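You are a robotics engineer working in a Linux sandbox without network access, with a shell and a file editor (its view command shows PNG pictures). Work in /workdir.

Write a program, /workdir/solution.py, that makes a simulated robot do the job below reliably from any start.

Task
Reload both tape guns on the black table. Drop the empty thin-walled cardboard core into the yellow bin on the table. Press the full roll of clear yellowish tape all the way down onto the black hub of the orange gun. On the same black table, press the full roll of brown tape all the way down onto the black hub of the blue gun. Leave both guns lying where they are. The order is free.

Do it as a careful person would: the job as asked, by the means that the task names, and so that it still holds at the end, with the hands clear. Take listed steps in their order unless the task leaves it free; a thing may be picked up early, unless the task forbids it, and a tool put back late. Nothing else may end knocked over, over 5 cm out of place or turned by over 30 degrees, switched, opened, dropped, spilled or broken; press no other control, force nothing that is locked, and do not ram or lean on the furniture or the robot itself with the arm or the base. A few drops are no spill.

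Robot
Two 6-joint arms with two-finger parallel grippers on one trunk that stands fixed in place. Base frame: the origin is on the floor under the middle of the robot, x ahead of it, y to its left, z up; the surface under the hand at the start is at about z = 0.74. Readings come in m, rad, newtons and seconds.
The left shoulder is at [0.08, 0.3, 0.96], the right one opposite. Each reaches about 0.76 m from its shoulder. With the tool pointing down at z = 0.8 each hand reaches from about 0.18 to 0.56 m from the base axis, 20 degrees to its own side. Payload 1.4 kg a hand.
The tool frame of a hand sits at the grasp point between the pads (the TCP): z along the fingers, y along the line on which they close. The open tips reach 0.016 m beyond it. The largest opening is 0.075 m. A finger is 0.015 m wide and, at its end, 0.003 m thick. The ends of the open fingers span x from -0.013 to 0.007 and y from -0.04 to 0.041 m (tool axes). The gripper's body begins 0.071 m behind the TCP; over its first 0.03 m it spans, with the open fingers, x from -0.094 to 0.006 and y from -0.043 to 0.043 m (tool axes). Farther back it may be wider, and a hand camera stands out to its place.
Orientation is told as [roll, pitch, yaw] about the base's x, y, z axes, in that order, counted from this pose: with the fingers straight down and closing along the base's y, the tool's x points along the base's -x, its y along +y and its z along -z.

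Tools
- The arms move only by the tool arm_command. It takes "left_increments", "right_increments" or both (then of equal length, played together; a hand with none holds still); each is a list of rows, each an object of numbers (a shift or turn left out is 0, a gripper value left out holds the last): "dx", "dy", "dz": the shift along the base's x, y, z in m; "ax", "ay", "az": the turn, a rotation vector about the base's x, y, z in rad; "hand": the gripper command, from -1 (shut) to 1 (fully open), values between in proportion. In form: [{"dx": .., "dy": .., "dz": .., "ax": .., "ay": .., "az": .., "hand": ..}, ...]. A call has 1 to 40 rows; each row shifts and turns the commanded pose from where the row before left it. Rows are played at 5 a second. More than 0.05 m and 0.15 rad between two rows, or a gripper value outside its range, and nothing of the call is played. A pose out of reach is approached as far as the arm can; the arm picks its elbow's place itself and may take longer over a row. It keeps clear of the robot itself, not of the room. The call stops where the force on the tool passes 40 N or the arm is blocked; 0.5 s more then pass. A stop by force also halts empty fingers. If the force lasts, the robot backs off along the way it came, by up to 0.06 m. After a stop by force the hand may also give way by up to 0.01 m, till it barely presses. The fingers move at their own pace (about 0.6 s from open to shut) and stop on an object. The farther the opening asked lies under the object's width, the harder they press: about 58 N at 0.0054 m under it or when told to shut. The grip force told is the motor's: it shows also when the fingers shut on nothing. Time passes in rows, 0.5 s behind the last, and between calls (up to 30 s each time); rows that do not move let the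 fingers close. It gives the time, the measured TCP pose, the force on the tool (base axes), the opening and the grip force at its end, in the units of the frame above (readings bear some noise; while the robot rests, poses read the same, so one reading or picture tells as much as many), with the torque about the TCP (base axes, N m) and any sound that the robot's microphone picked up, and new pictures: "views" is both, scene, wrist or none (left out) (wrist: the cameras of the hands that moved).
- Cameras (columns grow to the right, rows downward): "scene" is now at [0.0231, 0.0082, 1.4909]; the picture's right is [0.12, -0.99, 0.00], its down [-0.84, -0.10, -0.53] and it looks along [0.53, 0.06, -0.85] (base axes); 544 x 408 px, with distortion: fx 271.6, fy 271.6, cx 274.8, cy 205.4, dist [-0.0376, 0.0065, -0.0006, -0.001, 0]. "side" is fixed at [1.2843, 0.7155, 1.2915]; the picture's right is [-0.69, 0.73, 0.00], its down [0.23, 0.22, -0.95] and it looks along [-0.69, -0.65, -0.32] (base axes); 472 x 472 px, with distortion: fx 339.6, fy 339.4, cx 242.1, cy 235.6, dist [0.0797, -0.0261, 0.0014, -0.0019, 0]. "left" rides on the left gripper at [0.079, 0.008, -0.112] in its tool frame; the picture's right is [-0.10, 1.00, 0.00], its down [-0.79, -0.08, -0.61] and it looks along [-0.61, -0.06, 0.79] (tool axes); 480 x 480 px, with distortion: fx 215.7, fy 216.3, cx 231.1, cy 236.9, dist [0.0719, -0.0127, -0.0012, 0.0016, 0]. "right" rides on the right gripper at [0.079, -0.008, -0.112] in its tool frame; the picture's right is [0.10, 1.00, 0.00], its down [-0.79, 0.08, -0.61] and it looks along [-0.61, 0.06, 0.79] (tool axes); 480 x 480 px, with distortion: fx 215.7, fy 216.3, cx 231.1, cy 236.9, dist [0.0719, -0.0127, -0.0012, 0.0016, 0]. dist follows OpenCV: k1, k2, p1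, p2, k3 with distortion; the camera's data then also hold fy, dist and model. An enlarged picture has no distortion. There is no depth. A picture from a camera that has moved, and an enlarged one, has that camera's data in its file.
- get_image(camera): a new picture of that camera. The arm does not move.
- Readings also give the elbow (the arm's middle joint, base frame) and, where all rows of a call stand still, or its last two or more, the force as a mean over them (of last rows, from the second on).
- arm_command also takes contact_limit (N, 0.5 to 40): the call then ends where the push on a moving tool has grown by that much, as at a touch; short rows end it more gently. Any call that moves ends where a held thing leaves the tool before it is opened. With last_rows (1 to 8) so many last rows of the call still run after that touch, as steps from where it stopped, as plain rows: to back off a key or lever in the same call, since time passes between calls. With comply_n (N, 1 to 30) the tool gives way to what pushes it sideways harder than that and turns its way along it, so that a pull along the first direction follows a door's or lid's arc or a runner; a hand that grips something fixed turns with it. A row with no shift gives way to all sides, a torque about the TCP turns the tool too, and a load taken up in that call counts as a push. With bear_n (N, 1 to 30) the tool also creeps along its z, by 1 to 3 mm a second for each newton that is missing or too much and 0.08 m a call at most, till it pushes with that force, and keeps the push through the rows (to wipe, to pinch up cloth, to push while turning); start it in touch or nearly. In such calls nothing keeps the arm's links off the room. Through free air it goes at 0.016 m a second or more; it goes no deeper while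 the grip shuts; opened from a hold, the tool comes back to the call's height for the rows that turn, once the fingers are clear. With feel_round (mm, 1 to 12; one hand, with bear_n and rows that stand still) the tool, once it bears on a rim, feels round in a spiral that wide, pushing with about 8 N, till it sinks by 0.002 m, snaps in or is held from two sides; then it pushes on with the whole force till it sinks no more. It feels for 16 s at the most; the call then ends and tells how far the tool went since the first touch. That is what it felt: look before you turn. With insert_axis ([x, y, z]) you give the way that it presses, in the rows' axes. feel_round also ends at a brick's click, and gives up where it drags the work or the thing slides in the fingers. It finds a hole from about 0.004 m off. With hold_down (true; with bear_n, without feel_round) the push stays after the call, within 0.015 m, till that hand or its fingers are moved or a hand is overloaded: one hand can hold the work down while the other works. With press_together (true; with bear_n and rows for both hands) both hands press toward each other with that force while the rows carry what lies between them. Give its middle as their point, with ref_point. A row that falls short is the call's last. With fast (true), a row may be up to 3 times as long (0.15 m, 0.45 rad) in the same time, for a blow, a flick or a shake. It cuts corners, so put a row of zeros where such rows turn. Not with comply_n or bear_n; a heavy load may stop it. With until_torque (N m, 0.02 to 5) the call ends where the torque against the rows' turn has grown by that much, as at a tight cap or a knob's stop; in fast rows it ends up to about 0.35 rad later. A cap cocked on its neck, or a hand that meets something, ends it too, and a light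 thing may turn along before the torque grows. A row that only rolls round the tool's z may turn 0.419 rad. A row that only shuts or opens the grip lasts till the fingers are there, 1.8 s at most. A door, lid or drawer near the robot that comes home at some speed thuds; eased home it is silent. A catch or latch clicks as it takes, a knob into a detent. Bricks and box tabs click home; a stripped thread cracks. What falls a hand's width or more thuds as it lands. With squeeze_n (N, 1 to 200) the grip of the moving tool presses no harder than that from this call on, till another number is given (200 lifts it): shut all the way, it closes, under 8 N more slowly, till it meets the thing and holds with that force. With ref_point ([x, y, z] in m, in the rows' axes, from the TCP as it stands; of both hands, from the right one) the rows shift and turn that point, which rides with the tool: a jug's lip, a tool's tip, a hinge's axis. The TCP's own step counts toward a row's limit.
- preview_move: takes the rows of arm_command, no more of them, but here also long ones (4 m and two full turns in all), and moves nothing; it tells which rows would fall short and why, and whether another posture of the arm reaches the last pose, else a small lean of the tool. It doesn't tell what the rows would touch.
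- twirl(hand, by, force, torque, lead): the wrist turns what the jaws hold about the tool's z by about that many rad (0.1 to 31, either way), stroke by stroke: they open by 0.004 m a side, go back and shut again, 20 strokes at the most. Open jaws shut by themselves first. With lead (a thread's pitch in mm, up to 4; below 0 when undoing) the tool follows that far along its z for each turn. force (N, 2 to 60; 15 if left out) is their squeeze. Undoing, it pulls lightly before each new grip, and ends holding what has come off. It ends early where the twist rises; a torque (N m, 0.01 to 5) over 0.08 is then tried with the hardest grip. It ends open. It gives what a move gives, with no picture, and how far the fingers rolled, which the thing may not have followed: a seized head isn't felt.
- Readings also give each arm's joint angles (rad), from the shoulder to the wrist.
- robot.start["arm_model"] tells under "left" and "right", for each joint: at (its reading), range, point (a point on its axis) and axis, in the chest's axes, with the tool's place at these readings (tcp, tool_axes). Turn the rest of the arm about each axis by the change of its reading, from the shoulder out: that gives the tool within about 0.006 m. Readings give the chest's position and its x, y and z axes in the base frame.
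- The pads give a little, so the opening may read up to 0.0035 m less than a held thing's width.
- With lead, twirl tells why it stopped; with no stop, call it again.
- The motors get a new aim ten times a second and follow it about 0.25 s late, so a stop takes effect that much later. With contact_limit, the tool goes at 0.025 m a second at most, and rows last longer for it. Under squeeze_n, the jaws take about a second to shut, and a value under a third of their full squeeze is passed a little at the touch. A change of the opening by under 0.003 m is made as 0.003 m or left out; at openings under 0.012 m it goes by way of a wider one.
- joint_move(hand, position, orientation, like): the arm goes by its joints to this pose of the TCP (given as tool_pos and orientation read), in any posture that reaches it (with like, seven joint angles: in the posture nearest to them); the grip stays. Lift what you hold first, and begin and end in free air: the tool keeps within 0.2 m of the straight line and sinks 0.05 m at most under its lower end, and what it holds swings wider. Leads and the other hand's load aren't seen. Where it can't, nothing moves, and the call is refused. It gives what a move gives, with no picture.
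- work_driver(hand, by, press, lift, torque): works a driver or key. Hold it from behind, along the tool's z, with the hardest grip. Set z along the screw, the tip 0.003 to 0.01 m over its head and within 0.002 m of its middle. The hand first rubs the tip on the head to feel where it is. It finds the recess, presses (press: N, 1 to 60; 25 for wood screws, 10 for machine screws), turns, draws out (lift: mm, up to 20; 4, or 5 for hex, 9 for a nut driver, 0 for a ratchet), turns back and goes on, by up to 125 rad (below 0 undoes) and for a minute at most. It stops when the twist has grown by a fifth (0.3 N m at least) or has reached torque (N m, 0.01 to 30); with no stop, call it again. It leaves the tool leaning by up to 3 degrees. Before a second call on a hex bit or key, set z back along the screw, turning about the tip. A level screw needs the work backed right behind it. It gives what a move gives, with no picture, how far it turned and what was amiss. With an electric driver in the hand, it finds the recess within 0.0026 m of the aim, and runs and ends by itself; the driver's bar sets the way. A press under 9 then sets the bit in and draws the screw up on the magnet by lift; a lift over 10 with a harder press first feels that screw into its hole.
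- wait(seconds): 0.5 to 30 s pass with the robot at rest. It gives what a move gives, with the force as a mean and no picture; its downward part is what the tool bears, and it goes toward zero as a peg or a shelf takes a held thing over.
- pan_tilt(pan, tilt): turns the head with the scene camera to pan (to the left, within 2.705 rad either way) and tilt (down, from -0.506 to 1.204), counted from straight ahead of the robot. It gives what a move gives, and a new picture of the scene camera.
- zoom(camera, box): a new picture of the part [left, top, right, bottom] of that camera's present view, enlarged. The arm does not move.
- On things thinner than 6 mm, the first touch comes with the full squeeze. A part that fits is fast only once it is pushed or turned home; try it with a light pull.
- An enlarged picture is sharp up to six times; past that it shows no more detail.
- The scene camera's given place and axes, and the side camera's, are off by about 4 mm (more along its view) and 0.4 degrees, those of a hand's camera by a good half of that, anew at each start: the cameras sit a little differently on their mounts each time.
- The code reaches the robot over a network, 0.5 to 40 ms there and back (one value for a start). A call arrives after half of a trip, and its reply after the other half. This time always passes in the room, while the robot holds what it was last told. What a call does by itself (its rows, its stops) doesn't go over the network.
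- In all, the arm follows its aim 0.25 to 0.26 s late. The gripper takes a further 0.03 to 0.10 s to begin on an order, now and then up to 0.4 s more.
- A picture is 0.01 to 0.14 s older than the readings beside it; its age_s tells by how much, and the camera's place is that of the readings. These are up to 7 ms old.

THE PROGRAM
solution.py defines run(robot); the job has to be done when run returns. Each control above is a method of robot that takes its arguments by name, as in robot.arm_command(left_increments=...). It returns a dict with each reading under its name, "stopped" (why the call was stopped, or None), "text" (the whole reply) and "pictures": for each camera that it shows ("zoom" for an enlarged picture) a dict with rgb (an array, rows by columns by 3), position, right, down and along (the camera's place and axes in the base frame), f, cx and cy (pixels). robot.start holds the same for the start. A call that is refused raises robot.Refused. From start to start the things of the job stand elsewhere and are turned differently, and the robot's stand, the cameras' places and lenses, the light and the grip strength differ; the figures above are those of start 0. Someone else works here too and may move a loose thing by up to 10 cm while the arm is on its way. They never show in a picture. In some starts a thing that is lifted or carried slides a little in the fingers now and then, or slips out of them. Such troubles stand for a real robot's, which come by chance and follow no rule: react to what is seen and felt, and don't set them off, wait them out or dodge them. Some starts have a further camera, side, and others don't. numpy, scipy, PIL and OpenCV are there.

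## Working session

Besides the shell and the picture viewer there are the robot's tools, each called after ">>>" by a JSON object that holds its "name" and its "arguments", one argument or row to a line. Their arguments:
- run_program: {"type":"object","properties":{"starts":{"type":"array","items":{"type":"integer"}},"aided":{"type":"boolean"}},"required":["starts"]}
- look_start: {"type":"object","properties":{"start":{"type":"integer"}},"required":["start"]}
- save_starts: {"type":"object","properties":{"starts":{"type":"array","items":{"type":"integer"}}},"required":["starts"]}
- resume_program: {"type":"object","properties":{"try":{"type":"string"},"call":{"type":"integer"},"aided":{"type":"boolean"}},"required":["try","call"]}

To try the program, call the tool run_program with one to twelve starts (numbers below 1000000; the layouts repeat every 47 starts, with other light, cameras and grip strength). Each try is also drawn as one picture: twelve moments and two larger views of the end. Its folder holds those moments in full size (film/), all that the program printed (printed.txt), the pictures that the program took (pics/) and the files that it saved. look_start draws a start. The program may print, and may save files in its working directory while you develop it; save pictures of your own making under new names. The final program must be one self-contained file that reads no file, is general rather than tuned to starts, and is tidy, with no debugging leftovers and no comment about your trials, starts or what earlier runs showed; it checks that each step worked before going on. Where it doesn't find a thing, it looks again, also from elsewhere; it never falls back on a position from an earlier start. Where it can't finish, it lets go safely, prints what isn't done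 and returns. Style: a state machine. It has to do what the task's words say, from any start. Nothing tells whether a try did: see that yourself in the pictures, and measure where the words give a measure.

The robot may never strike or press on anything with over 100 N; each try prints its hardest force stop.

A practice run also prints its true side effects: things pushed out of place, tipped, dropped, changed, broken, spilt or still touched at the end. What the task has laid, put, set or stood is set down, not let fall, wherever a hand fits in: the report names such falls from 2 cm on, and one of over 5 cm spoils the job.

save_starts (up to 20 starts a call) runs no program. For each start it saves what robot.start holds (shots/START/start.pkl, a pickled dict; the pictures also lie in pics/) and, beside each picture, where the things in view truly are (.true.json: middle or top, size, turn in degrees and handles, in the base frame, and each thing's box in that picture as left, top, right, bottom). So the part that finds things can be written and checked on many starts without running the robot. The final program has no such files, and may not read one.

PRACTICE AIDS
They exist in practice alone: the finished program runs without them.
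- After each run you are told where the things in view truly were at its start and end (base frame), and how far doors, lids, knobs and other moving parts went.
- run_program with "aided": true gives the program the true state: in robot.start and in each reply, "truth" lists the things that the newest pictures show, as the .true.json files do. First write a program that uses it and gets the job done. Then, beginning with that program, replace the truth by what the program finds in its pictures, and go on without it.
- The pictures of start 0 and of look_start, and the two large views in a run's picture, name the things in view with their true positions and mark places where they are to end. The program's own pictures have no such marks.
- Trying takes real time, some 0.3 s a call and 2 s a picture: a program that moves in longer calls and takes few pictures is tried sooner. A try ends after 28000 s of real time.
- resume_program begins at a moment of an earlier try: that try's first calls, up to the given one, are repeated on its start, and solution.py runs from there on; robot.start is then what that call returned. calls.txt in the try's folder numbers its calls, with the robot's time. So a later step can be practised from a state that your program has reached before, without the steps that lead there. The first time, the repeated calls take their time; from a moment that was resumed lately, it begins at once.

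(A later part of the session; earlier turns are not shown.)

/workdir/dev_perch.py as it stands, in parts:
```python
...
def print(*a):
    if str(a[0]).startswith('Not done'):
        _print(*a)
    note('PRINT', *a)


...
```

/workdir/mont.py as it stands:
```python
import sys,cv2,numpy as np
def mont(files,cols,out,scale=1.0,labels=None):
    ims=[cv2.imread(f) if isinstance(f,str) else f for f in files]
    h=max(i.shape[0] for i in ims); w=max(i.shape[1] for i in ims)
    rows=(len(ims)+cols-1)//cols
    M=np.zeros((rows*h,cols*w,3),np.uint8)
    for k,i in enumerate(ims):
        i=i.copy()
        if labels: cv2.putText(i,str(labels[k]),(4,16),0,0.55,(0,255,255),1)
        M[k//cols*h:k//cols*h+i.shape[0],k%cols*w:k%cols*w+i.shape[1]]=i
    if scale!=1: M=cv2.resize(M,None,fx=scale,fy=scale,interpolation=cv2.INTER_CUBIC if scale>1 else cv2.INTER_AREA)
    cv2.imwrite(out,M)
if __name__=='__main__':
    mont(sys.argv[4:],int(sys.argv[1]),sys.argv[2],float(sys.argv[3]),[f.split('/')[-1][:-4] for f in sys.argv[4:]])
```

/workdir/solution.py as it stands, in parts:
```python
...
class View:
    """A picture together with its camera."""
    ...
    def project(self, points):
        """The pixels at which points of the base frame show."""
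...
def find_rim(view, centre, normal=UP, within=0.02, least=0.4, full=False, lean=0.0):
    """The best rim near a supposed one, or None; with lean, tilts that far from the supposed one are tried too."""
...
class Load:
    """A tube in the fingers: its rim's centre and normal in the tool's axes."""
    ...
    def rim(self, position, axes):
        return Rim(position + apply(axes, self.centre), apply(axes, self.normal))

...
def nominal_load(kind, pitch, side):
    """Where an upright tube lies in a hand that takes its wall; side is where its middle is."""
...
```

View /tmp/m.png

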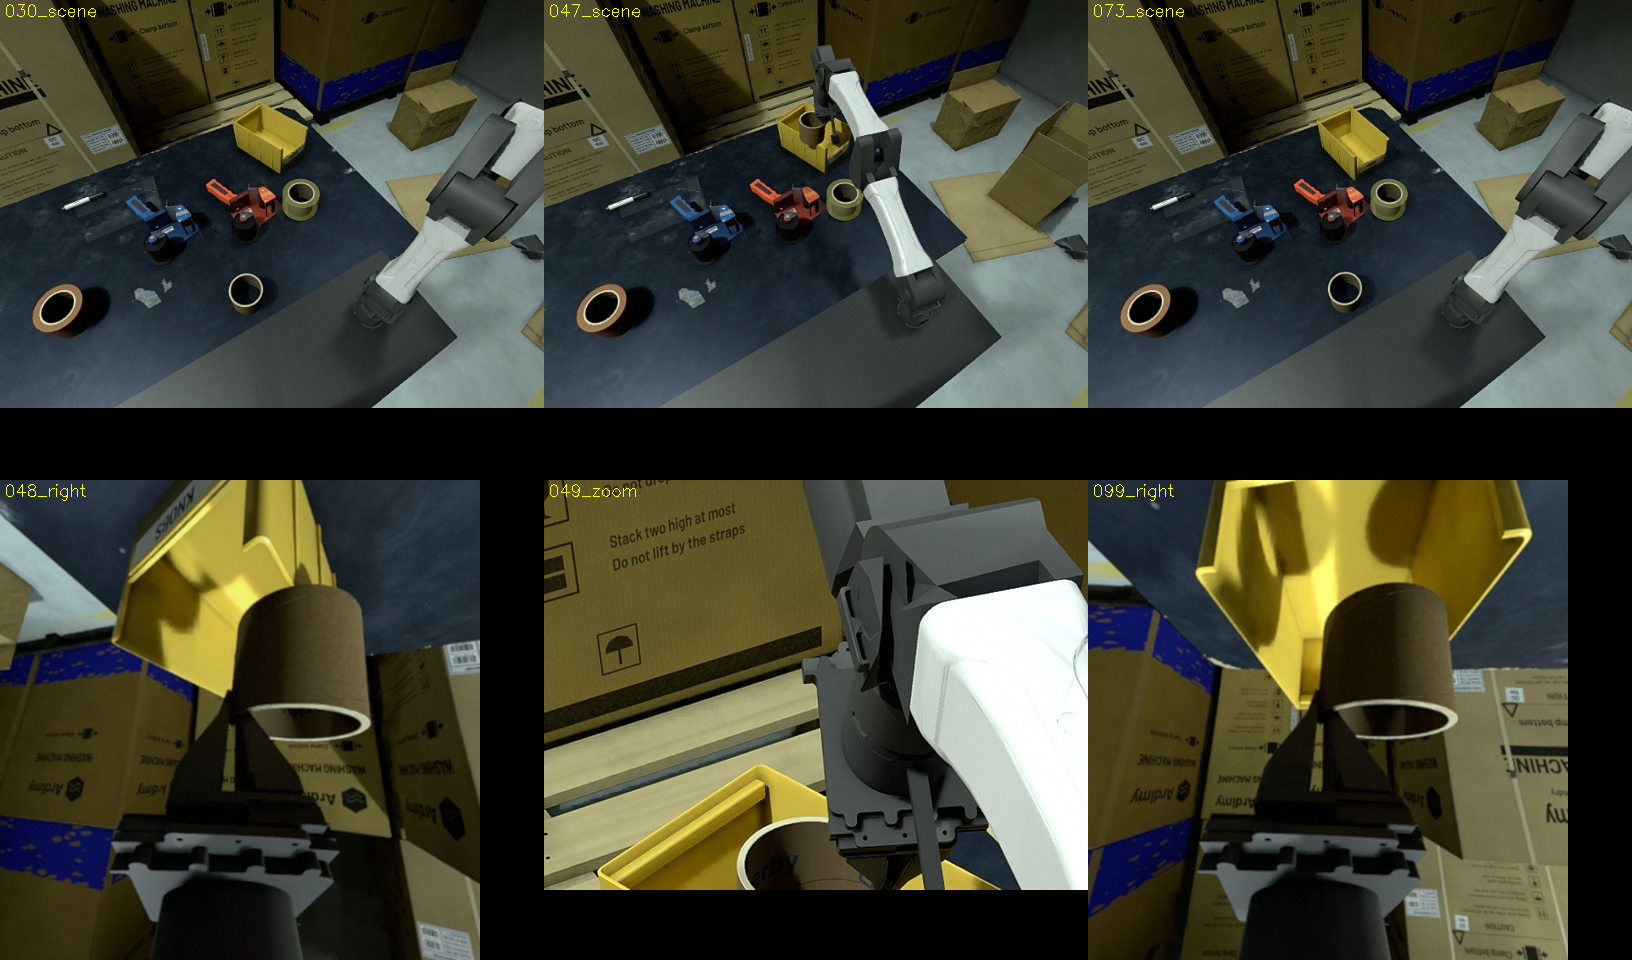

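```bash
cd /workdir; cat dev_resume.py; cat dev_tail.py; cat build.py; P=runs/042_start581218/pics; python3 mont.py 3 /tmp/m.png 1.0 $P/034_right.png $P/036_right.png $P/038_right.png $P/044_right.png $P/095_right.png $P/100_zoom.png; cat $P/044_right.json; cat $P/048_right.json; cat $P/049_zoom.json
```

```text
# ---- dev wrapper
import pickle as _pk, time as _tm, traceback as _tb
np.set_printoptions(suppress=True, linewidth=200, precision=1)
_LOG = []
_F = []
_N = {'empty tape core': 'core', 'clear tape roll': 'clear', 'brown tape stock roll': 'brown', 'orange tape gun hub': 'Ohub',
      'blue tape gun hub': 'Bhub', 'parts bin': 'bin'}


_print = print


def print(*a):
    if str(a[0]).startswith('Not done'):
        _print(*a)
    note('PRINT', *a)


def note(*a):
    if not _F:
        _F.append(open('log.txt', 'w'))
    _print('      #', *[round(float(x), 3) if isinstance(x, (float, np.floating)) else x for x in a], file=_F[0], flush=True)


class _Proxy:
    def __init__(s, robot):
        s.robot, s.start, s.Refused, s.n, s.last = robot, robot.start, robot.Refused, 0, {}
        s.start = dict(s.start)
        s.start.setdefault('arm_model', {'left': {'at': [0.00279, 0.46583, 0.0, 1.6249, 1.0465, 1.56451, -0.00419], 'range': [[-2.58309, 3.01942], [-1.53589, 2.05949], [0.0, 0.0], [0.03491, 3.05433], [-1.53589, 1.53589], [0.03491, 3.10669], [-2.05949, 2.05949]], 'point': [[0.06, 0.3, -0.0409], [0.08, 0.2999, 0.0], [0.08, 0.2999, 0.0], [0.1986, 0.2996, 0.2359], [0.441, 0.2989, 0.1663], [0.4808, 0.2988, 0.0924], [0.4415, 0.2987, 0.057]], 'axis': [[0.0, 0.0, -1.0], [0.0028, 1.0, 0.0], [0.0, 0.0, 0.0], [0.0028, 1.0, 0.0], [0.0028, 1.0, 0.0], [1.0, -0.0028, 0.0044], [-0.0044, 0.0062, 1.0]], 'slides': [False, False, False, False, False, False, False], 'tcp': [0.3981, 0.2982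, -0.0742], 'tool_axes': [[-1.0, 0.0071, -0.0044], [0.0071, 1.0, -0.0062], [0.0044, -0.0062, -1.0]]}, 'right': {'at': [0.00489, 0.46757, 0.0, 1.62752, 1.04283, 1.5769, -0.00436], 'range': [[-2.58309, 3.01942], [-1.53589, 2.05949], [0.0, 0.0], [0.03491, 3.05433], [-1.53589, 1.53589], [0.03491, 3.10669], [-2.05949, 2.05949]], 'point': [[0.06, -0.3, -0.0409], [0.08, -0.2999, 0.0], [0.08, -0.2999, 0.0], [0.199, -0.2993, 0.2357], [0.4411, -0.2981, 0.165], [0.4809, -0.298, 0.0911], [0.4415, -0.2984, 0.0557]], 'axis': [[0.0, 0.0, 1.0], [-0.0048, 1.0, 0.0], [0.0, 0.0, 0.0], [-0.0048, 1.0, 0.0], [-0.0048, 1.0, 0.0], [-1.0, -0.0048, -0.0037], [0.0037, -0.0062, -1.0]], 'slides': [False, False, False, False, False, False, False], 'tcp': [0.398, -0.2996, -0.0755], 'tool_axes': [[-1.0, -0.0092, -0.0036], [-0.0092, 0.9999, -0.0062], [0.0037, -0.0062, -1.0]]}})
        s.show(robot.start)

    def show(s, r):
        out = []
        for t in r.get('truth', []):
            if t['name'] in _N:
                v = (t.get('centre', t.get('top')), t.get('tilt'), t.get('yaw') if _N[t['name']] in ('Ohub', 'Bhub', 'bin') else None)
                if s.last.get(t['name']) != v:
                    out.append('%s %s t%s y%s' % (_N[t['name']], *v))
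                s.last[t['name']] = v
        if out:
            note('   TRUE', ' | '.join(out))

    def __getattr__(s, name):
        def call(**k):
            r = getattr(s.robot, name)(**k)
            s.n += 1
            _LOG.append((name, k, {a: b for a, b in r.items() if a != 'pictures'}))
            line = '%d %s' % (s.n, name)
            if name == 'arm_command':
                h = 'left' if 'left_increments' in k else 'right'
                line += ' %s n%d t%.1f pos%s gap %.4f F%s' % (h[0], len(k[h + '_increments']), r['time_s'], r[h + '_tool_pos'], r[h + '_finger_gap'], r[h + '_wrist_force'])
                extra = [l for l in r['text'].split('\n') if l.split(':')[0] not in r]
                if extra or r['stopped']:
                    line += ' !! %s %s' % (r['stopped'], extra)
            else:
                line += ' ' + str(k.get('camera', k))
            note(line)
            s.show(r)
            return r
        return call


def _wrap(name):
    f = getattr(Job, name)

    def g(self):
        t = _tm.process_time()
        note('=====', name.upper(), self.kind)
        try:
            r = f(self)
        except Setback as e:
            note('SETBACK', e)
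            raise
        if name == 'survey':
            w = self.world
            note('world', {k: (np.round(v.centre * 1000, 1).tolist(), round(np.degrees(v.tilt), 1)) for k, v in w.tubes.items()},
                 {k: np.round(v.foot[:2] * 1000, 1).tolist() for k, v in w.guns.items()}, w.bin and (np.round(w.bin.foot[:2], 3).tolist(), round(np.degrees(w.bin.heading))))
        if name == 'choose' and r is State.APPROACH:
            e = self.errand
            note('errand', self.kind, e.arm.name, 'pitch', round(np.degrees(np.arctan2(-e.load.normal[0], -e.load.normal[2]))), 'side', int(np.sign(e.load.centre[1])), 'yaw', round(np.degrees(bearing(np.cross(e.axes[:, 1], UP)))), 'cost', e.cost, e.goal, e.spot)
        note('cpu', _tm.process_time() - t)
        return r
    setattr(Job, name, g)


for _s in State:
    if _s is not State.END:
        _wrap(_s.name.lower())


def run(robot):
    try:
        Job(_Proxy(robot)).run()
    except Exception:
        note(_tb.format_exc())
        raise
    finally:
        _pk.dump(_LOG, open('log.pkl', 'wb'))


# ---- dev wrapper
import pickle as _pk, time as _tm, traceback as _tb
np.set_printoptions(suppress=True, linewidth=200, precision=1)
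_LOG = []
_F = []
_N = {'empty tape core': 'core', 'clear tape roll': 'clear', 'brown tape stock roll': 'brown', 'orange tape gun hub': 'Ohub',
      'blue tape gun hub': 'Bhub', 'parts bin': 'bin'}


_print = print


def print(*a):
    if str(a[0]).startswith('Not done'):
        _print(*a)
    note('PRINT', *a)


def note(*a):
    if not _F:
        _F.append(open('log.txt', 'w'))
    _print('      #', *[round(float(x), 3) if isinstance(x, (float, np.floating)) else x for x in a], file=_F[0], flush=True)


class _Proxy:
    def __init__(s, robot):
        s.robot, s.start, s.Refused, s.n, s.last = robot, robot.start, robot.Refused, 0, {}
        s.show(robot.start)

    def show(s, r):
        out = []
        for t in r.get('truth', []):
            if t['name'] in _N:
                v = (t.get('centre', t.get('top')), t.get('tilt'), t.get('yaw') if _N[t['name']] in ('Ohub', 'Bhub', 'bin') else None)
                if s.last.get(t['name']) != v:
                    out.append('%s %s t%s y%s' % (_N[t['name']], *v))
                s.last[t['name']] = v
        if out:
            note('   TRUE', ' | '.join(out))

    def __getattr__(s, name):
        def call(**k):
            r = getattr(s.robot, name)(**k)
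            s.n += 1
            _LOG.append((name, k, {a: b for a, b in r.items() if a != 'pictures'}))
            line = '%d %s' % (s.n, name)
            if name == 'arm_command':
                h = 'left' if 'left_increments' in k else 'right'
                line += ' %s n%d t%.1f pos%s gap %.4f F%s' % (h[0], len(k[h + '_increments']), r['time_s'], r[h + '_tool_pos'], r[h + '_finger_gap'], r[h + '_wrist_force'])
                extra = [l for l in r['text'].split('\n') if l.split(':')[0] not in r]
                if extra or r['stopped']:
                    line += ' !! %s %s' % (r['stopped'], extra)
            else:
                line += ' ' + str(k.get('camera', k))
            note(line)
            s.show(r)
            return r
        return call


def _wrap(name):
    f = getattr(Job, name)

    def g(self):
        t = _tm.process_time()
        note('=====', name.upper(), self.kind)
        try:
            r = f(self)
        except Setback as e:
            note('SETBACK', e)
            raise
        if name == 'survey':
            w = self.world
            note('world', {k: (np.round(v.centre * 1000, 1).tolist(), round(np.degrees(v.tilt), 1)) for k, v in w.tubes.items()},
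                 {k: np.round(v.foot[:2] * 1000, 1).tolist() for k, v in w.guns.items()}, w.bin and (np.round(w.bin.foot[:2], 3).tolist(), round(np.degrees(w.bin.heading))))
        if name == 'choose' and r is State.APPROACH:
            e = self.errand
            note('errand', self.kind, e.arm.name, 'pitch', round(np.degrees(np.arctan2(-e.load.normal[0], -e.load.normal[2]))), 'side', int(np.sign(e.load.centre[1])), 'yaw', round(np.degrees(bearing(np.cross(e.axes[:, 1], UP)))), 'cost', e.cost, e.goal, e.spot)
        note('cpu', _tm.process_time() - t)
        return r
    setattr(Job, name, g)


for _s in State:
    if _s is not State.END:
        _wrap(_s.name.lower())


def run(robot):
    try:
        Job(_Proxy(robot)).run()
    except Exception:
        note(_tb.format_exc())
        raise
    finally:
        _pk.dump(_LOG, open('log.pkl', 'wb'))
import glob,sys,re
parts=[open(f).read().strip('\n') for f in sorted(glob.glob('/workdir/src/[a-y]_*.py'))]
s='\n\n\n'.join(parts)+'\n'
if len(sys.argv)>1: s+=open(sys.argv[1]).read()
else: s=''.join(l for l in s.splitlines(True) if not re.match(r'\s*note\(',l))
open('/workdir/solution.py','w').write(s)
{"position": [0.2246, -0.196, 0.9098], "right": [-0.886, 0.4413, -0.1423], "down": [-0.0576, 0.1998, 0.9782], "along": [0.4601, 0.8748, -0.1515], "f": 215.7, "cx": 231.1, "cy": 236.9, "fy": 216.3, "dist": [0.0719, -0.0127, -0.0012, 0.0016, 0], "model": "radial", "age_s": 0.019}{"position": [0.5529, -0.3913, 1.0128], "right": [0.3691, 0.9293, -0.0071], "down": [-0.0265, 0.0182, 0.9995], "along": [0.929, -0.3688, 0.0313], "f": 215.7, "cx": 231.1, "cy": 236.9, "fy": 216.3, "dist": [0.0719, -0.0127, -0.0012, 0.0016, 0], "model": "radial", "age_s": 0.028}{"position": [0.0175, -0.0366, 1.4954], "right": [-0.5002, -0.8659, 0.0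], "down": [-0.7041, 0.4067, -0.582], "along": [0.504, -0.2912, -0.8132], "f": 1635.4, "cx": 303.0, "cy": 896.9, "age_s": 0.049}
```

View /tmp/m.png

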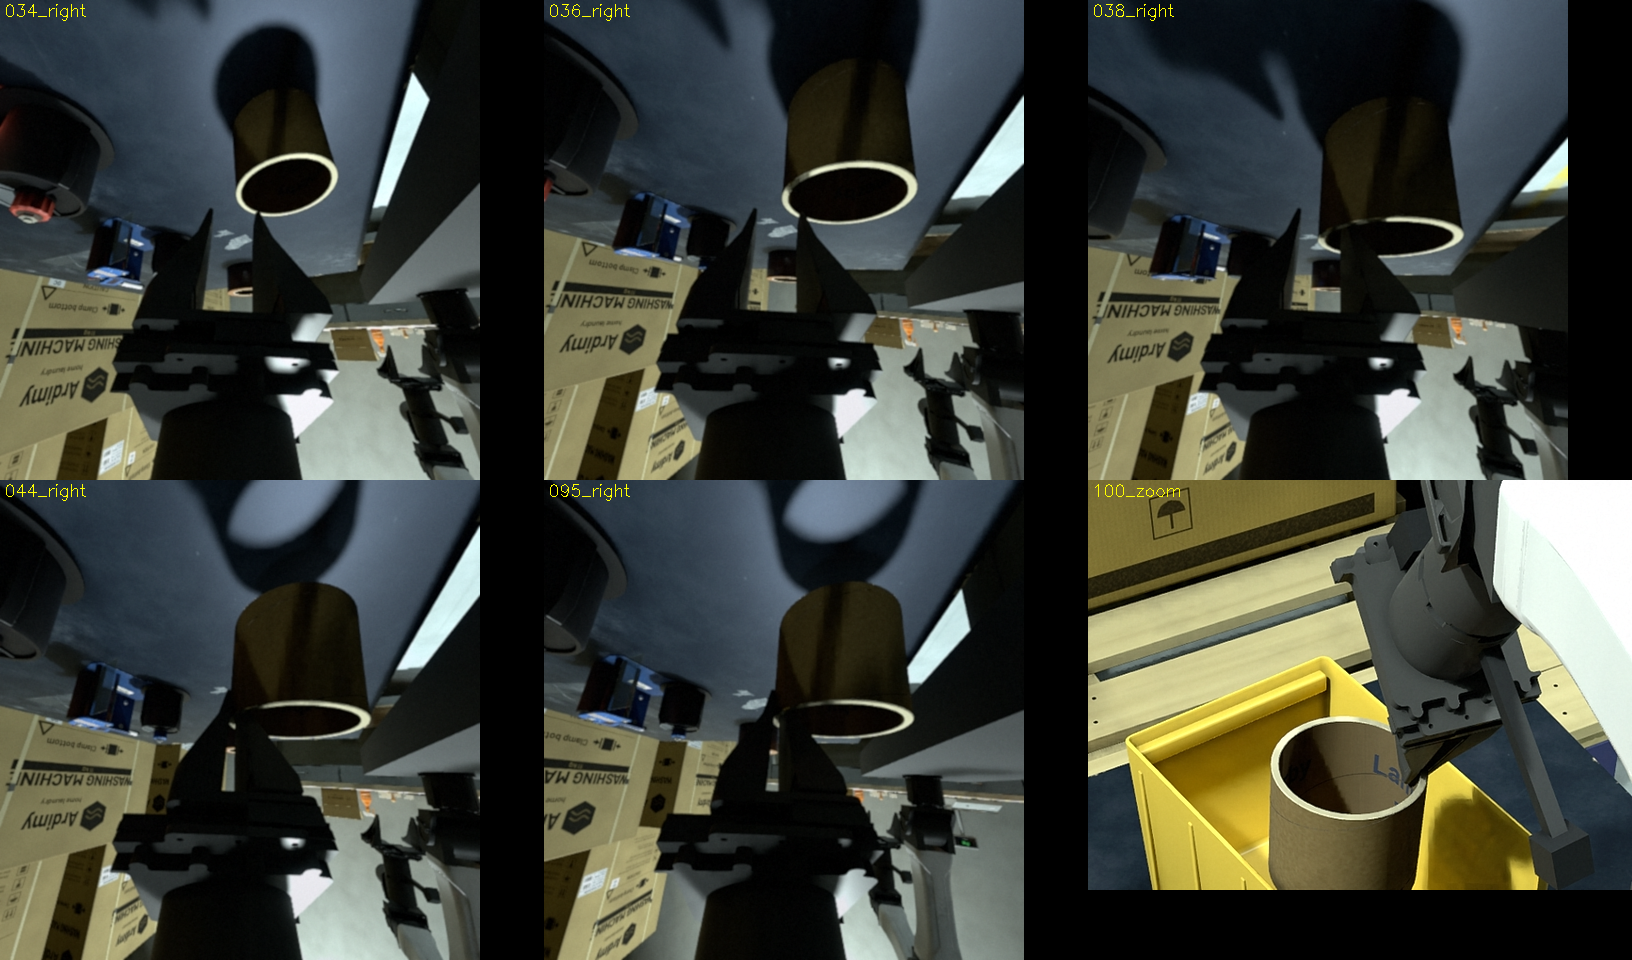

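```bash
cd /workdir; cat src/b_vision.py; cat src/e_world.py
```

```text
# ---------------------------------------------------------------- seeing

class View:
    """A picture together with its camera."""

    def __init__(self, picture):
        self.rgb = np.asarray(picture["rgb"], np.float32)
        self.white = self.rgb.min(axis=2)
        self.size = np.array(self.white.shape[::-1])
        self.position = np.array(picture["position"], float)
        axes = np.array([picture["right"], picture["down"], picture["along"]], float).T
        self.axes = Rotation.from_matrix(axes).as_matrix()
        self.focal = np.array([picture["f"], picture.get("fy", picture["f"])], float)
        self.middle = np.array([picture["cx"], picture["cy"]], float)
        self.dist = np.array(picture.get("dist", np.zeros(5)), float)

    def project(self, points):
        """The pixels at which points of the base frame show."""
        local = (np.asarray(points, float) - self.position) @ self.axes
        depth = np.maximum(local[..., 2], 1e-3)
        x, y = (np.clip(local[..., i] / depth, -1.8, 1.8) for i in (0, 1))
        k1, k2, p1, p2, k3 = self.dist
        r = x * x + y * y
        gain = 1 + r * (k1 + r * (k2 + r * k3))
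        bent = np.stack([x * gain + 2 * p1 * x * y + p2 * (r + 2 * x * x),
                         y * gain + p1 * (r + 2 * y * y) + 2 * p2 * x * y], -1)
        return bent * self.focal + self.middle

    def shows(self, points, margin=0):
        pixels = self.project(points)
        return ((pixels >= margin) & (pixels <= self.size - 1 - margin)).all(-1)

    def pixel_size(self, point):
        """How many metres a pixel spans at a point."""
        return float((point - self.position) @ self.axes[:, 2] / self.focal[0])

    def at_pixels(self, image, pixels, mode="nearest"):
        return map_coordinates(image, [pixels[..., 1], pixels[..., 0]], order=1, mode=mode)

    def sample(self, image, points):
        return self.at_pixels(image, self.project(points), "constant")

    def colours_at(self, pixels):
        return np.stack([self.at_pixels(self.rgb[..., i], pixels, "constant") for i in range(3)], -1)

    def colours(self, points):
        return self.colours_at(self.project(points))


def blur(image, sigma):
    return cv2.GaussianBlur(image, (0, 0), sigma)


@dataclass
class Rim:
    """The bright cardboard circle at a tube's end; support is the share of it that was seen."""
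    centre: np.ndarray
    normal: np.ndarray
    support: float = 1.0

    @property
    def tilt(self):
        return angle_between(self.normal, UP)

    @property
    def foot(self):
        return self.centre - TUBE_HEIGHT * self.normal

    @property
    def low(self):
        """Whether the tube stands upright on the table, or hardly above it."""
        return self.tilt < 0.04 and abs(self.foot[2] - TABLE) < 0.02

    def faces(self, view):
        """Whether a camera looks into the tube; seen edge-on, any bright line would pass for a rim."""
        return self.normal @ unit(view.position - self.centre) > 0.2

    def crowds(self, gun):
        """Whether the tube is perched or has fallen so near to a gun's hub that it may hide or shift it."""
        return not self.low and gap_xy(self.foot, gun.foot) < 0.15


def ridge_image(view, sigma):
    """Thin bright lines, relative to their surroundings."""
    wide = blur(view.white, 3 * sigma)
    return np.clip((blur(view.white, sigma) - wide) / (wide + 20), -0.3, 0.3)


def rim_guesses(view, places, normal, sigma, apart, count):
    """Those of a grid of places round which a rim-sized bright circle shows best."""
    ridge = ridge_image(view, sigma)
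    circle = (BORE + CARD) / 2 * spokes(normal, 32)
    score = sum(view.sample(ridge, places + offset) for offset in circle) / len(circle)
    return [places[i] for i in peaks(score, apart, count)]


def crossings(pixels, reach, strength):
    """Where a strength peaks along the normals of a closed curve: whether it does, the pixels, the normals."""
    across = unit((np.roll(pixels, -1, 0) - np.roll(pixels, 1, 0))[:, ::-1] * [1, -1])
    shifts = span(reach, 0.25)
    values, least = strength(pixels[:, None] + across[:, None] * shifts[:, None], across[:, None])
    rows, best = np.arange(len(values)), values.argmax(1)
    seen = (best > 0) & (best < len(shifts) - 1)
    best = np.clip(best, 1, len(shifts) - 2)
    before, top, after = (values[rows, best + i] for i in (-1, 0, 1))
    shift = shifts[best] + 0.125 * (before - after) / np.minimum(before - 2 * top + after, -1e-6)
    return seen & (top > least[rows, best]), pixels + across * shift[:, None], across


def card_band(view, centre, out, reach):
    """Where the cardboard band lies round a supposed rim: brighter than the bore, and unlike what is outside."""
    inner, outer = view.project(centre + BORE * out), view.project(centre + CARD * out)

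    def strength(pixels, across):
        width = ((outer - inner)[:, None] * across).sum(-1, keepdims=True)
        half, outward = np.maximum(abs(width) / 2, 1.0), np.sign(width) * across
        bore, first, last, beyond = (view.colours_at(pixels + offset * outward)
                                     for offset in (-half - 0.9, 0.9 - half, half - 0.9, half + 0.9))
        rise, fall = first.min(-1) - bore.min(-1), last.min(-1) - beyond.min(-1)
        fall = np.maximum(fall, 0.25 * np.linalg.norm(last - beyond, axis=-1) * (half[..., 0] > 1.7))
        return np.sqrt(np.maximum(rise, 0) * fall), 5 + 0.07 * first.min(-1)

    return crossings((inner + outer) / 2, reach, strength)


def colour_edge(view, circle, reach):
    """Where the colour changes most round a supposed circle."""
    def strength(pixels, across):
        a, b = (view.colours_at(pixels + side * across) for side in (-1.2, 1.2))
        return np.linalg.norm(a - b, axis=-1), 8 + 0.04 * np.linalg.norm(a + b, axis=-1)

    return crossings(view.project(circle), reach, strength)


def refine_rim(view, centre, normal, full):
    """Fit a rim's place and tilt; of a full roll, the outer edges of the tape are fitted as well."""
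    frame = turn_onto(UP, normal)
    out = spokes(normal, 90)
    near = out @ unit(view.position - centre) > 0.05
    band = (CARD - BORE) / view.pixel_size(centre)
    circles = [((BORE + CARD) / 2 * out, True)]
    if full:
        circles.append((TAPE_EDGE * out - TAPE_INSET * normal, True))
        circles.append((TAPE_EDGE * out - (TUBE_HEIGHT - TAPE_INSET) * normal, near))
    points = np.concatenate([circle for circle, _ in circles])
    visible = np.concatenate([np.broadcast_to(shown, len(out)) for _, shown in circles])
    state = np.zeros(5)

    def pose(x):
        return centre + x[:3] * 0.01, turn(frame[:, :2] @ x[3:] * 0.12)

    for reach in (max(1.3 * band, 5), max(0.8 * band, 3.5), 3, 2):
        place, tilt = pose(state)
        found = [card_band(view, place, out @ tilt.T, reach)]
        found += [colour_edge(view, place + circle @ tilt.T, reach) for circle, _ in circles[1:]]
        seen, pixels, across = map(np.concatenate, zip(*found))
        seen &= visible
        if seen[:len(out)].sum() < 20:
            return None

        def misses(x):
            place, tilt = pose(x)
            off = (view.project(place + points[seen] @ tilt.T) - pixels[seen]) * across[seen]
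            return np.r_[off.sum(1), 0.1 * x[:3], 0.3 * x[3:]]

        fit = least_squares(misses, state, loss="cauchy", f_scale=reach / 6, max_nfev=20)
        state = fit.x
    place, tilt = pose(state)
    return Rim(place, tilt @ normal, float((abs(fit.fun[:-5]) < 0.6).sum() / visible.sum()))


def find_rim(view, centre, normal=UP, within=0.02, least=0.4, full=False, lean=0.0):
    """The best rim near a supposed one, or None; with lean, tilts that far from the supposed one are tried too."""
    frame = turn_onto(UP, unit(centre - view.position))
    layers = span(within, 0.04 * np.linalg.norm(centre - view.position))
    places = centre + grid(span(within, 0.0015), span(within, 0.0015), layers) @ frame.T
    sigma = max(0.0013 / view.pixel_size(centre), 1.0)
    tilts = [normal]
    if lean:
        tilts += [*unit(normal + 0.5 * lean * spokes(normal, 6)), *unit(normal + lean * spokes(normal, 10))]
    best = None
    for tilt in tilts:
        guesses = rim_guesses(view, places, tilt, sigma, 3, 3)
        guesses += rim_guesses(view, places[:, :, len(layers) // 2], tilt, sigma, 3, 1)
        for guess in guesses:
            rim = refine_rim(view, guess, tilt, full)
            if rim is None or np.linalg.norm(rim.centre - centre) >= 2 * within:
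                continue
            if rim.support > 0.7:
                return rim
            if rim.support >= (best.support if best else least):
                best = rim
        if best and best.support > 0.55:
            break
    return best

# ---------------------------------------------------------------- the table

# Upright blocks (x0, y0, x1, y1, radius, height) in a gun's frame, whose origin is its hub.
HUB_BLOCKS = [(0, 0, 0, 0, 0.04, HUB_TOP), (0, 0, 0, 0, 0.012, 0.097)]
GUN_BLOCKS = [(0.086, 0.003, 0.086, -0.053, 0.006, 0.079), (0.035, -0.1, 0.062, -0.099, 0.021, 0.084),
              (0.08, -0.088, 0.1, -0.068, 0.006, 0.08), (0.1, -0.068, 0.118, -0.075, 0.004, 0.08),
              (0.02, -0.114, -0.025, -0.122, 0.003, 0.08), (0.105, -0.002, 0.198, 0.026, 0.021, 0.058)]
# The robot's own plate, arm feet and mast, in the base frame.
ROBOT_BLOCKS = [(0.06, -0.34, 0.06, 0.34, 0.107, 0.853), (0.147, -0.425, 0.147, 0.425, 0.02, 0.853),
                (0.06, 0.3, 0.06, 0.3, 0.055, 1.0), (0.06, -0.3, 0.06, -0.3, 0.055, 1.0), (0, 0, 0, 0, 0.05, 1.6)]


@dataclass
class Placed:
    """Where a gun's hub or the bin's middle stands on the table, and which way it lies."""
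    foot: np.ndarray
    heading: float

    def to_base(self, points):
        return self.foot + np.asarray(points, float) @ turn(self.heading * UP).T

    def to_own(self, points):
        return (points - self.foot) @ turn(self.heading * UP)

    def blocks(self, own):
        return [(*self.to_base([x0, y0, 0])[:2], *self.to_base([x1, y1, 0])[:2], radius, TABLE + height)
                for x0, y0, x1, y1, radius, height in own]


@dataclass
class World:
    """What was last seen of the things, and the places where tubes have stood, which are on the table."""
    tubes: dict = field(default_factory=dict)
    guns: dict = field(default_factory=dict)
    bin: Placed = None
    ground: list = field(default_factory=list)

    def blocks(self, without=()):
        """All obstacles as upright blocks, less the tubes and the guns' hubs named in `without`."""
        blocks = list(ROBOT_BLOCKS)
        for kind, rim in self.tubes.items():
            if kind not in without:
                top = rim.centre[2] + RADIUS[kind] * np.sin(rim.tilt)
                blocks.append((*rim.centre[:2], *rim.foot[:2], RADIUS[kind], top))
        for colour, gun in self.guns.items():
            blocks += gun.blocks(GUN_BLOCKS + ([] if colour in without else HUB_BLOCKS))
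        if self.bin:
            x, y, height = BIN_SIZE / [2, 2, 1] - [0.003, 0.003, 0]
            corners = [(x, y), (-x, y), (-x, -y), (x, -y)]
            blocks += self.bin.blocks([(*corners[i - 1], *corners[i], 0.004, height) for i in range(4)])
        return np.array(blocks)

    def clearance(self, centres, radii, without=()):
        """The least distance from sets of balls to the table and what stands on it."""
        x, y, z = np.moveaxis(centres, -1, 0)
        least = z - TABLE
        for x0, y0, x1, y1, radius, top in self.blocks(without):
            dx, dy = x1 - x0, y1 - y0
            share = np.clip(((x - x0) * dx + (y - y0) * dy) / (dx * dx + dy * dy + 1e-12), 0, 1)
            beside, above = np.hypot(x - x0 - share * dx, y - y0 - share * dy) - radius, z - top
            outside = np.hypot(np.maximum(beside, 0), np.maximum(above, 0))
            least = np.minimum(least, outside + np.minimum(np.maximum(beside, above), 0))
        return (least - radii).min(-1)

    def in_bin(self, point):
        return self.bin is not None and bool((abs(self.bin.to_own(point)[:2]) < BIN_SIZE[:2] / 2).all())

    def over_seat(self, kind):
        """How far a roll on its own hub is from being home; None if it isn't on it."""
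        rim, gun = self.tubes.get(kind), self.guns.get(GUN_OF.get(kind))
        if rim and gun and gap_xy(rim.foot, gun.foot) < 0.012 and rim.foot[2] < TABLE + ON_HUB and rim.tilt < ASKEW:
            return rim.foot[2] - TABLE - SEAT
        return None


class Eyes:
    """The cameras. The head camera is levelled on the rims that stand on the table."""

    def __init__(self, link):
        self.link = link
        self.shift, self.twist = np.zeros(3), np.eye(3)
        self.levelled = False
        self.whole = None

    def corrected(self, picture):
        view = View(picture)
        view.position, view.axes = view.position + view.axes @ self.shift, view.axes @ self.twist
        return view

    def aim(self, pan, tilt):
        self.whole = self.corrected(self.link.call("pan_tilt", pan=float(pan), tilt=float(tilt))["pictures"]["scene"])
        return self.whole

    def overview(self):
        self.whole = self.corrected(self.link.call("get_image", camera="scene")["pictures"]["scene"])
        return self.whole

    def close_up(self, point, half):
        """An enlarged head picture that shows at least `half` metres round a point."""
        size = self.whole.size
        box = size / size[1] * np.clip(half / self.whole.pixel_size(point), size[1] / 12, size[1] / 2)
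        middle = np.clip(self.whole.project(point), box, size - box)
        corners = [int(round(v)) for v in np.r_[middle - box, middle + box]]
        return self.corrected(self.link.call("zoom", camera="scene", box=corners)["pictures"]["zoom"])

    def from_hand(self, arm):
        return View(self.link.call("get_image", camera=arm.name)["pictures"][arm.name])

    def level(self, rims):
        """Find the head camera's error in height and tilt from rims known to stand on the table."""
        view = self.whole

        def misses(x):
            tilt = turn(np.r_[x[1:], 0])
            heights = np.array([view.position[2] + x[0] + (tilt @ (rim.centre - view.position))[2] for rim in rims])
            leans = np.ravel([(tilt @ rim.normal)[:2] for rim in rims])
            return np.r_[(heights - TABLE - TUBE_HEIGHT) / 0.0007, leans / 0.0025, x / [0.006, 0.008, 0.008]]

        x = least_squares(misses, np.zeros(3), x_scale=0.005, loss="soft_l1").x
        tilt = turn(np.r_[x[1:], 0])
        self.shift, self.twist = x[0] * view.axes[2], view.axes.T @ tilt @ view.axes
        for rim in rims:
            rim.centre, rim.normal = view.position + x[0] * UP + tilt @ (rim.centre - view.position), tilt @ rim.normal
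        view.position, view.axes = view.position + x[0] * UP, tilt @ view.axes
        self.levelled = True

    @staticmethod
    def places(height, step):
        """A grid over all that is in front of the robot, at a height over the table."""
        return grid(np.arange(0.15, 1.0, step), span(0.85, step), [TABLE + height])[:, :, 0]

    def find_tubes(self, world, wanted):
        """Add the standing tubes of this view to the world, until the wanted kinds are there."""
        found = []
        for guess in rim_guesses(self.whole, self.places(TUBE_HEIGHT + 0.003, 0.0025), UP, 0.7, 15, len(RADIUS) + 3):
            if wanted <= set(world.tubes):
                break
            view = self.close_up(guess, 0.09)
            rim = find_rim(view, guess, within=0.025, least=0.6)
            if rim and abs(rim.foot[2] - TABLE - 0.03) < 0.06 and rim.faces(view):
                kind = "core" if world.in_bin(rim.centre) else tube_kind(view, rim)
                if world.tubes.setdefault(kind, rim) is rim and rim.low:
                    found.append(rim)
                    world.ground.append(rim.foot)
        if found and not self.levelled:
            self.level(found)

    def find_fallen(self, kind, gun):
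        """A roll of this view that hangs askew on its gun's hub or lies on its side, or None."""
        knob = gun.foot + KNOB_TOP * UP
        view = self.close_up(knob, 0.13)
        rim = find_rim(view, knob + 0.04 * UP, within=0.035, least=0.75, full=True, lean=0.5)
        if rim and rim.faces(view):
            return rim
        for guess in [knob, *RollFinder(self.whole, kind).guesses(self.places(0.06, 0.005))]:
            view = self.close_up(guess, 0.13)
            rim, score = RollFinder(view, kind).fit(guess)
            note('fallen', kind, guess * 1000, (rim.centre + rim.foot) * 500, np.degrees(rim.tilt), score)
            if score >= ROLL_MATCH and 0.02 < (rim.centre[2] + rim.foot[2]) / 2 - TABLE < 0.14:
                return find_rim(view, rim.centre, rim.normal, least=0.7, full=True) or rim
        return None

    def knob_near(self, foot, colour, within=0.03):
        """A hub's foot from a close look at its knob, or None."""
        top = flat(foot) + (TABLE + KNOB_TOP) * UP
        view = self.close_up(top, within + 0.04)
        if within > 0.05:
            top, score = find_knob(view, top, within, colour)
            if score < KNOB_MATCH or not view.shows(top, 30):
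                return None
            within = 0.006
        top, score = find_knob(view, top, within, colour)
        return top - KNOB_TOP * UP if score >= KNOB_MATCH else None

    def find_gun(self, colour, last=None):
        """A gun, sought first where it was last seen and then wherever its colour shows; or None."""
        searches = [(last.foot, 0.03)] if last else []
        searches += [(guess, 0.16) for guess in gun_guesses(self.whole, self.places(0.05, 0.005), colour)]
        for around, within in searches:
            foot = self.knob_near(around, colour, within)
            if foot is not None:
                return Placed(foot, gun_heading(self.whole, foot, colour))
        return None

    def find_bin(self):
        finder = BinFinder(self.whole)
        for guess in finder.guesses(self.places(0.07, 0.005)):
            pose, score = finder.fit(guess)
            if score >= BIN_MATCH:
                return Placed(np.r_[pose[:2], TABLE], pose[2])
        return None

    def bin_mouth(self, placed):
        """How yellow each square millimetre of the bin's opening looks."""
        own = grid(span(BIN_SIZE[0] / 2 - 0.008, 0.001), span(BIN_SIZE[1] / 2 - 0.008, 0.001), BIN_SIZE[2:])[:, :, 0]
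        view = self.close_up(placed.foot + BIN_SIZE[2] * UP, 0.14)
        return blur(paint(view.colours(placed.to_base(own)), "yellow"), 1.5)

    def has_moved(self, foot, colour):
        """Whether a thing's colour shows round it where it didn't in the last whole picture."""
        places = foot + grid(span(0.3, 0.004), span(0.3, 0.004), [0.05])[:, :, 0]
        before, now = (blur(paint(view.colours(places), colour), 1.0) for view in (self.whole, self.overview()))
        new = (now > 0.6) & (maximum_filter(before, 5) < 0.2)
        note('new paint', colour, new.sum(), (before > 0.6).sum())
        return new.sum() > 20 + 0.15 * (before > 0.6).sum()
```

```bash
cd /workdir; cat > /tmp/t1.py <<'E'
import sys,json,importlib.util
import numpy as np, cv2
sys.path.insert(0,'/workdir')
import solution as S
from solution import *
np.set_printoptions(suppress=True,precision=1,linewidth=200)
P='/workdir/runs/042_start581218/pics/'
def pic(n):
    d=json.load(open(P+n+'.json')); d['rgb']=cv2.imread(P+n+'.png')[:,:,::-1]; return View(d)
# camera axes in the tool frame
CA=Rotation.from_matrix(np.array([[0.10,1.0,0.0],[-0.79,0.08,-0.61],[-0.61,0.06,0.79]]).T).as_matrix()
def tool(v):
    ax=v.axes@CA.T
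    return v.position-ax@np.array([0.079,-0.008,-0.112]),ax
for names in (('044_right','048_right','049_zoom'),('095_right','099_right','100_zoom')):
  for pitch in (30,35,40):
    load=nominal_load('core',np.radians(pitch),1)
    print(names,pitch,'nominal',load.centre*1000,np.degrees(load.normal),load.in_sight)
    for n in names[:2]:
        v=pic(n); p,ax=tool(v)
        print('  tool',p*1000,'pitch',np.degrees(np.arccos(-ax[2,2])))
        if load.in_sight:
            r=load.rim(p,ax)
            s=find_rim(v,r.centre,r.normal,least=0.35,lean=0.2)
            if s is None: print('none'); continue
            load=Load('core',(s.centre-p)@ax,s.normal@ax)
            print('  ',n,load.centre*1000,np.degrees(load.normal),s.support,load.in_sight)
    z=pic(names[2]); r=load.rim(p,ax); print('   expected',r.centre*1000,z.project(r.centre))
    s=find_rim(z,r.centre,r.normal,within=0.025,lean=0.2)
    print('   head',s and ((s.centre-r.centre)*1000,np.degrees(s.normal),s.support))
E
python3 /tmp/t1.py
```

```text
('044_right', '048_right', '049_zoom') 30 nominal [-5.4 39.2 -2.9] [-28.6   0.  -49.6] True
  tool [287.9 -77.  883.5] pitch 44.12567347667654
   044_right [-8.8 41.1 -1.3] [-33.   -0.  -46.8] 0.7444444444444445 True
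  tool [ 680.5 -441.8 1011.5] pitch 54.12609465381295
   048_right [-7.3 38.6 -5.1] [-33.7  -1.6 -46.3] 0.6666666666666666 True
   expected [ 696.6 -407.6 1023.2] [266.8 202.4]
   head None
('044_right', '048_right', '049_zoom') 35 nominal [-5.1 39.2 -1.5] [-32.9   0.  -46.9] True
  tool [287.9 -77.  883.5] pitch 44.12567347667654
   044_right [-8.8 41.1 -1.3] [-33.   -0.  -46.8] 0.7444444444444445 True
  tool [ 680.5 -441.8 1011.5] pitch 54.12609465381295
   048_right [-7.3 38.6 -5.2] [-33.7  -1.6 -46.3] 0.6666666666666666 True
   expected [ 696.6 -407.6 1023.2] [266.8 202.4]
   head None
('044_right', '048_right', '049_zoom') 40 nominal [-4.7 39.2 -0.2] [-36.8   0.  -43.9] True
  tool [287.9 -77.  883.5] pitch 44.12567347667654
   044_right [-8.8 41.1 -1.4] [-33.    0.  -46.9] 0.7444444444444445 True
  tool [ 680.5 -441.8 1011.5] pitch 54.12609465381295
   048_right [-9.3 41.  -2.2] [-33.5  -2.  -46.4] 0.6888888888888889 True
   expected [ 700.9 -406.9 1023.4] [261.6 198.5]
   head None
('095_right', '099_right', '100_zoom') 30 nominal [-5.4 39.2 -2.9] [-28.6   0.  -49.6] True
  tool [ 279.8 -103.1  881.5] pitch 42.22389949086297
   095_right [-8.8 41.1 -0.2] [-33.   -0.5 -46.8] 0.7888888888888889 True
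  tool [ 665.2 -429.8  958.4] pitch 48.03154657676859
   099_right [-8.  40.6 -1.3] [-33.1  -0.6 -46.8] 0.7222222222222222 True
   expected [ 675.2 -390.3  965.8] [267.5 200.1]
   head None
('095_right', '099_right', '100_zoom') 35 nominal [-5.1 39.2 -1.5] [-32.9   0.  -46.9] True
  tool [ 279.8 -103.1  881.5] pitch 42.22389949086297
   095_right [-8.8 41.1 -0.2] [-33.   -0.5 -46.8] 0.7888888888888889 True
  tool [ 665.2 -429.8  958.4] pitch 48.03154657676859
   099_right [-8.  40.6 -1.3] [-33.1  -0.6 -46.8] 0.7222222222222222 True
   expected [ 675.2 -390.3  965.8] [267.5 200.1]
   head None
('095_right', '099_right', '100_zoom') 40 nominal [-4.7 39.2 -0.2] [-36.8   0.  -43.9] True
  tool [ 279.8 -103.1  881.5] pitch 42.22389949086297
   095_right [-8.8 41.1 -0.2] [-33.   -0.5 -46.8] 0.8 True
  tool [ 665.2 -429.8  958.4] pitch 48.03154657676859
   099_right [-8.1 40.6 -1.3] [-33.1  -0.6 -46.8] 0.7222222222222222 True
   expected [ 675.2 -390.3  965.8] [267.4 200.1]
   head None
```

```bash
cd /workdir; cat > solution.py <<'E'
def run(robot):
    r = robot.get_image(camera="scene")
    print({k: v for k, v in robot.start.items() if k.startswith('right')})
    print(robot.start.get('text', '')[-600:])
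    for t in r.get('truth', []):
        if t['name'] in ('empty tape core', 'parts bin'):
            print(t)
    r = robot.wait(seconds=1)
    print({k: v for k, v in r.items() if k.startswith('right')})
    r = robot.get_image(camera="scene")
    for t in r.get('truth', []):
        if t['name'] in ('empty tape core', 'parts bin'):
            print(t)
E
```

```text
(no output)
```

>>> {"name": "resume_program", "arguments": {
  "try": "042_start581218",
  "call": 39,
  "aided": true
}}

```text
start 581218: the program ran to its end; ended at 67 s after 3 calls; force stops 0; side effects: spent core is still touched; picture: runs/043_start581218/film.png
truly, at the start (base frame, m): empty tape core middle [0.252, -0.164, 0.776], turned -144.0 degrees; parts bin middle [0.736, -0.426, 0.802], turned -71.0 degrees; clear tape roll middle [0.45, -0.379, 0.776], turned -90.0 degrees; orange tape gun hub top [0.447, -0.178, 0.746], turned -90.0 degrees; brown tape stock roll middle [0.449, 0.332, 0.776], turned -148.0 degrees; blue tape gun hub top [0.51, 0.07, 0.747], turned -90.0 degrees; orange gun wiper middle [0.446, -0.296, 0.782], turned to 0.0 degrees (shut -20.0, open 50.0); orange gun brake knob middle [0.447, -0.178, 0.823], turned to 0.0 degrees (shut 0.0, open 180.0); orange gun roller middle [0.511, -0.276, 0.782], turned to -0.0 degrees (shut 0.0, open 360.0); orange gun hub middle [0.447, -0.179, 0.777], turned to -0.0 degrees (shut 0.0, open 360.0); orange gun tape guide middle [0.538, -0.258, 0.786], turned to -0.2 degrees (shut 0.0, open 38.0); orange gun hub spring middle [0.465, -0.147, 0.778], slid to -0.0 (shut 0.0, open 0.004); orange tape gun middle [0.537, -0.216, 0.782], turned -90.0 degrees; blue gun hub spring middle [0.528, 0.101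, 0.778], slid to -0.0 (shut 0.0, open 0.004); blue gun brake knob middle [0.51, 0.07, 0.823], turned to 0.0 degrees (shut 0.0, open 180.0); blue gun hub middle [0.51, 0.07, 0.777], turned to -0.1 degrees (shut 0.0, open 360.0)
truly, at the end (base frame, m): empty tape core middle [0.677, -0.41, 0.906], turned 124.0 degrees; parts bin middle [0.738, -0.429, 0.802], turned -71.0 degrees; clear tape roll middle [0.45, -0.379, 0.776], turned -90.0 degrees; orange tape gun hub top [0.447, -0.178, 0.746], turned -90.0 degrees; brown tape stock roll middle [0.449, 0.332, 0.776], turned -148.0 degrees; blue tape gun hub top [0.51, 0.07, 0.747], turned -90.0 degrees; orange gun tape guide middle [0.538, -0.258, 0.786], turned to -0.2 degrees (shut 0.0, open 38.0); orange gun roller middle [0.511, -0.276, 0.782], turned to -0.0 degrees (shut 0.0, open 360.0); orange gun wiper middle [0.446, -0.296, 0.782], turned to 0.0 degrees (shut -20.0, open 50.0); orange tape gun middle [0.537, -0.216, 0.782], turned -90.0 degrees; orange gun brake knob middle [0.447, -0.178, 0.823], turned to 0.0 degrees (shut 0.0, open 180.0); orange gun hub middle [0.447, -0.179, 0.777], turned to -0.0 degrees (shut 0.0, open 360.0); orange gun hub spring middle [0.465, -0.147, 0.778], slid to -0.0 (shut 0.0, open 0.004); blue gun wiper middle [0.509, -0.048, 0.782], turned to -0.0 degrees (shut -20.0, open 50.0)
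truly, parts that move: orange gun wiper turns from -20 (shut) to 50 (open) degrees: 0 at the start, 0 to 0 on the way, 0 at the end; orange gun brake knob turns from 0 (shut) to 180 (open) degrees: 0 at the start, 0 to 0 on the way, 0 at the end; orange gun roller turns from 0 (shut) to 360 (open) degrees: -0 at the start, -0 to -0 on the way, -0 at the end; orange gun hub turns from 0 (shut) to 360 (open) degrees: -0 at the start, -0 to -0 on the way, -0 at the end; orange gun tape guide turns from 0 (shut) to 38 (open) degrees: -0.2 at the start, -0.2 to -0.2 on the way, -0.2 at the end; orange gun hub spring slides from 0 (shut) to 4 (open) mm: -0 at the start, -0 to -0 on the way, -0 at the end; blue gun hub spring slides from 0 (shut) to 4 (open) mm: -0 at the start, -0 to -0 on the way, -0 at the end; blue gun brake knob turns from 0 (shut) to 180 (open) degrees: 0 at the start, 0 to 0 on the way, 0 at the end
{'right_tool_pos': [0.6813, -0.4415, 1.0156], 'right_orientation': [0.126, -0.944, -0.538], 'right_wrist_force': [-14.2, 5.0, 1.3], 'right_wrist_torque': [0.36, 0.38, 0.09], 'right_finger_gap': 0.0046, 'right_grasp_force': 50.9, 'right_joint angles': [-0.199, 0.887, 0.0, 0.663, 0.649, 1.719, 0.197], 'right_elbow': [0.2799, -0.3439, 1.1271], "right joints allow a turn about the tool's z of": [1.92, -2.269]}
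0.0, 1.721, 1.304, 1.574, -0.002]
left_elbow: [0.0659, 0.353, 1.2221]
right_tool_pos: [0.6813, -0.4415, 1.0156]
right_orientation: [0.126, -0.944, -0.538]
right_wrist_force: [-14.2, 5.0, 1.3]
right_wrist_torque: [0.36, 0.38, 0.09]
right_finger_gap: 0.0046
right_grasp_force: 50.9
right_joint angles: [-0.199, 0.887, 0.0, 0.663, 0.649, 1.719, 0.197]
right_elbow: [0.2799, -0.3439, 1.1271]
right joints allow a turn about the tool's z of: [1.92, -2.269]
chest position: [-0.0, 0.0001, 0.9599]
chest axes: [[1.0, 0.0, 0.0001], [0.0, 1.0, -0.0001], [-0.0001, 0.0001, 1.0]]
head pan, tilt: [-0.524, 0.949]
{'name': 'empty tape core', 'centre': [0.674, -0.388, 0.903], 'size': [0.084, 0.084, 0.072], 'yaw': 126.0, 'tilt': 3, 'foot_top_z': [0.864, 0.941]}
{'name': 'parts bin', 'centre': [0.738, -0.429, 0.802], 'size': [0.15, 0.235, 0.125], 'yaw': -71.0, 'tilt': 0, 'foot_top_z': [0.74, 0.865], 'handles': [[0.629, -0.466, 0.805]]}
{'right_tool_pos': [0.6735, -0.4591, 0.9784], 'right_orientation': [0.031, -0.877, -0.503], 'right_wrist_force': [-11.7, 2.7, -3.5], 'right_mean force': [-14.63, 4.28, -2.82], 'right_wrist_torque': [0.06, -0.14, 0.05], 'right_finger_gap': 0.0046, 'right_grasp_force': 51.2, 'right_joint angles': [-0.218, 0.939, 0.0, 0.67, 0.67, 1.756, 0.183], 'right_elbow': [0.287, -0.3502, 1.1161]}
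{'name': 'empty tape core', 'centre': [0.677, -0.41, 0.906], 'size': [0.084, 0.084, 0.072], 'yaw': 124.0, 'tilt': 4, 'foot_top_z': [0.866, 0.946]}
{'name': 'parts bin', 'centre': [0.738, -0.429, 0.802], 'size': [0.15, 0.235, 0.125], 'yaw': -71.0, 'tilt': 0, 'foot_top_z': [0.74, 0.865], 'handles': [[0.629, -0.466, 0.805]]}
```

```bash
cd /workdir; cat > solution.py <<'E'
def show(r):
    out = [r.get('time_s'), r.get('right_tool_pos'), r.get('right_orientation'), r.get('right_wrist_force'), r.get('right_joint angles')]
    for t in r.get('truth', []):
        if t['name'] in ('empty tape core', 'parts bin'):
            out += [t['name'][:5], t['centre'], t['tilt']]
    print(*out)


def run(robot):
    show(robot.start)
    for i in range(14):
        show(robot.get_image(camera="scene"))
        if i > 5:
            show(robot.wait(seconds=0.5))
        else:
            import time
            time.sleep(0.12)
E
```

```text
(no output)
```

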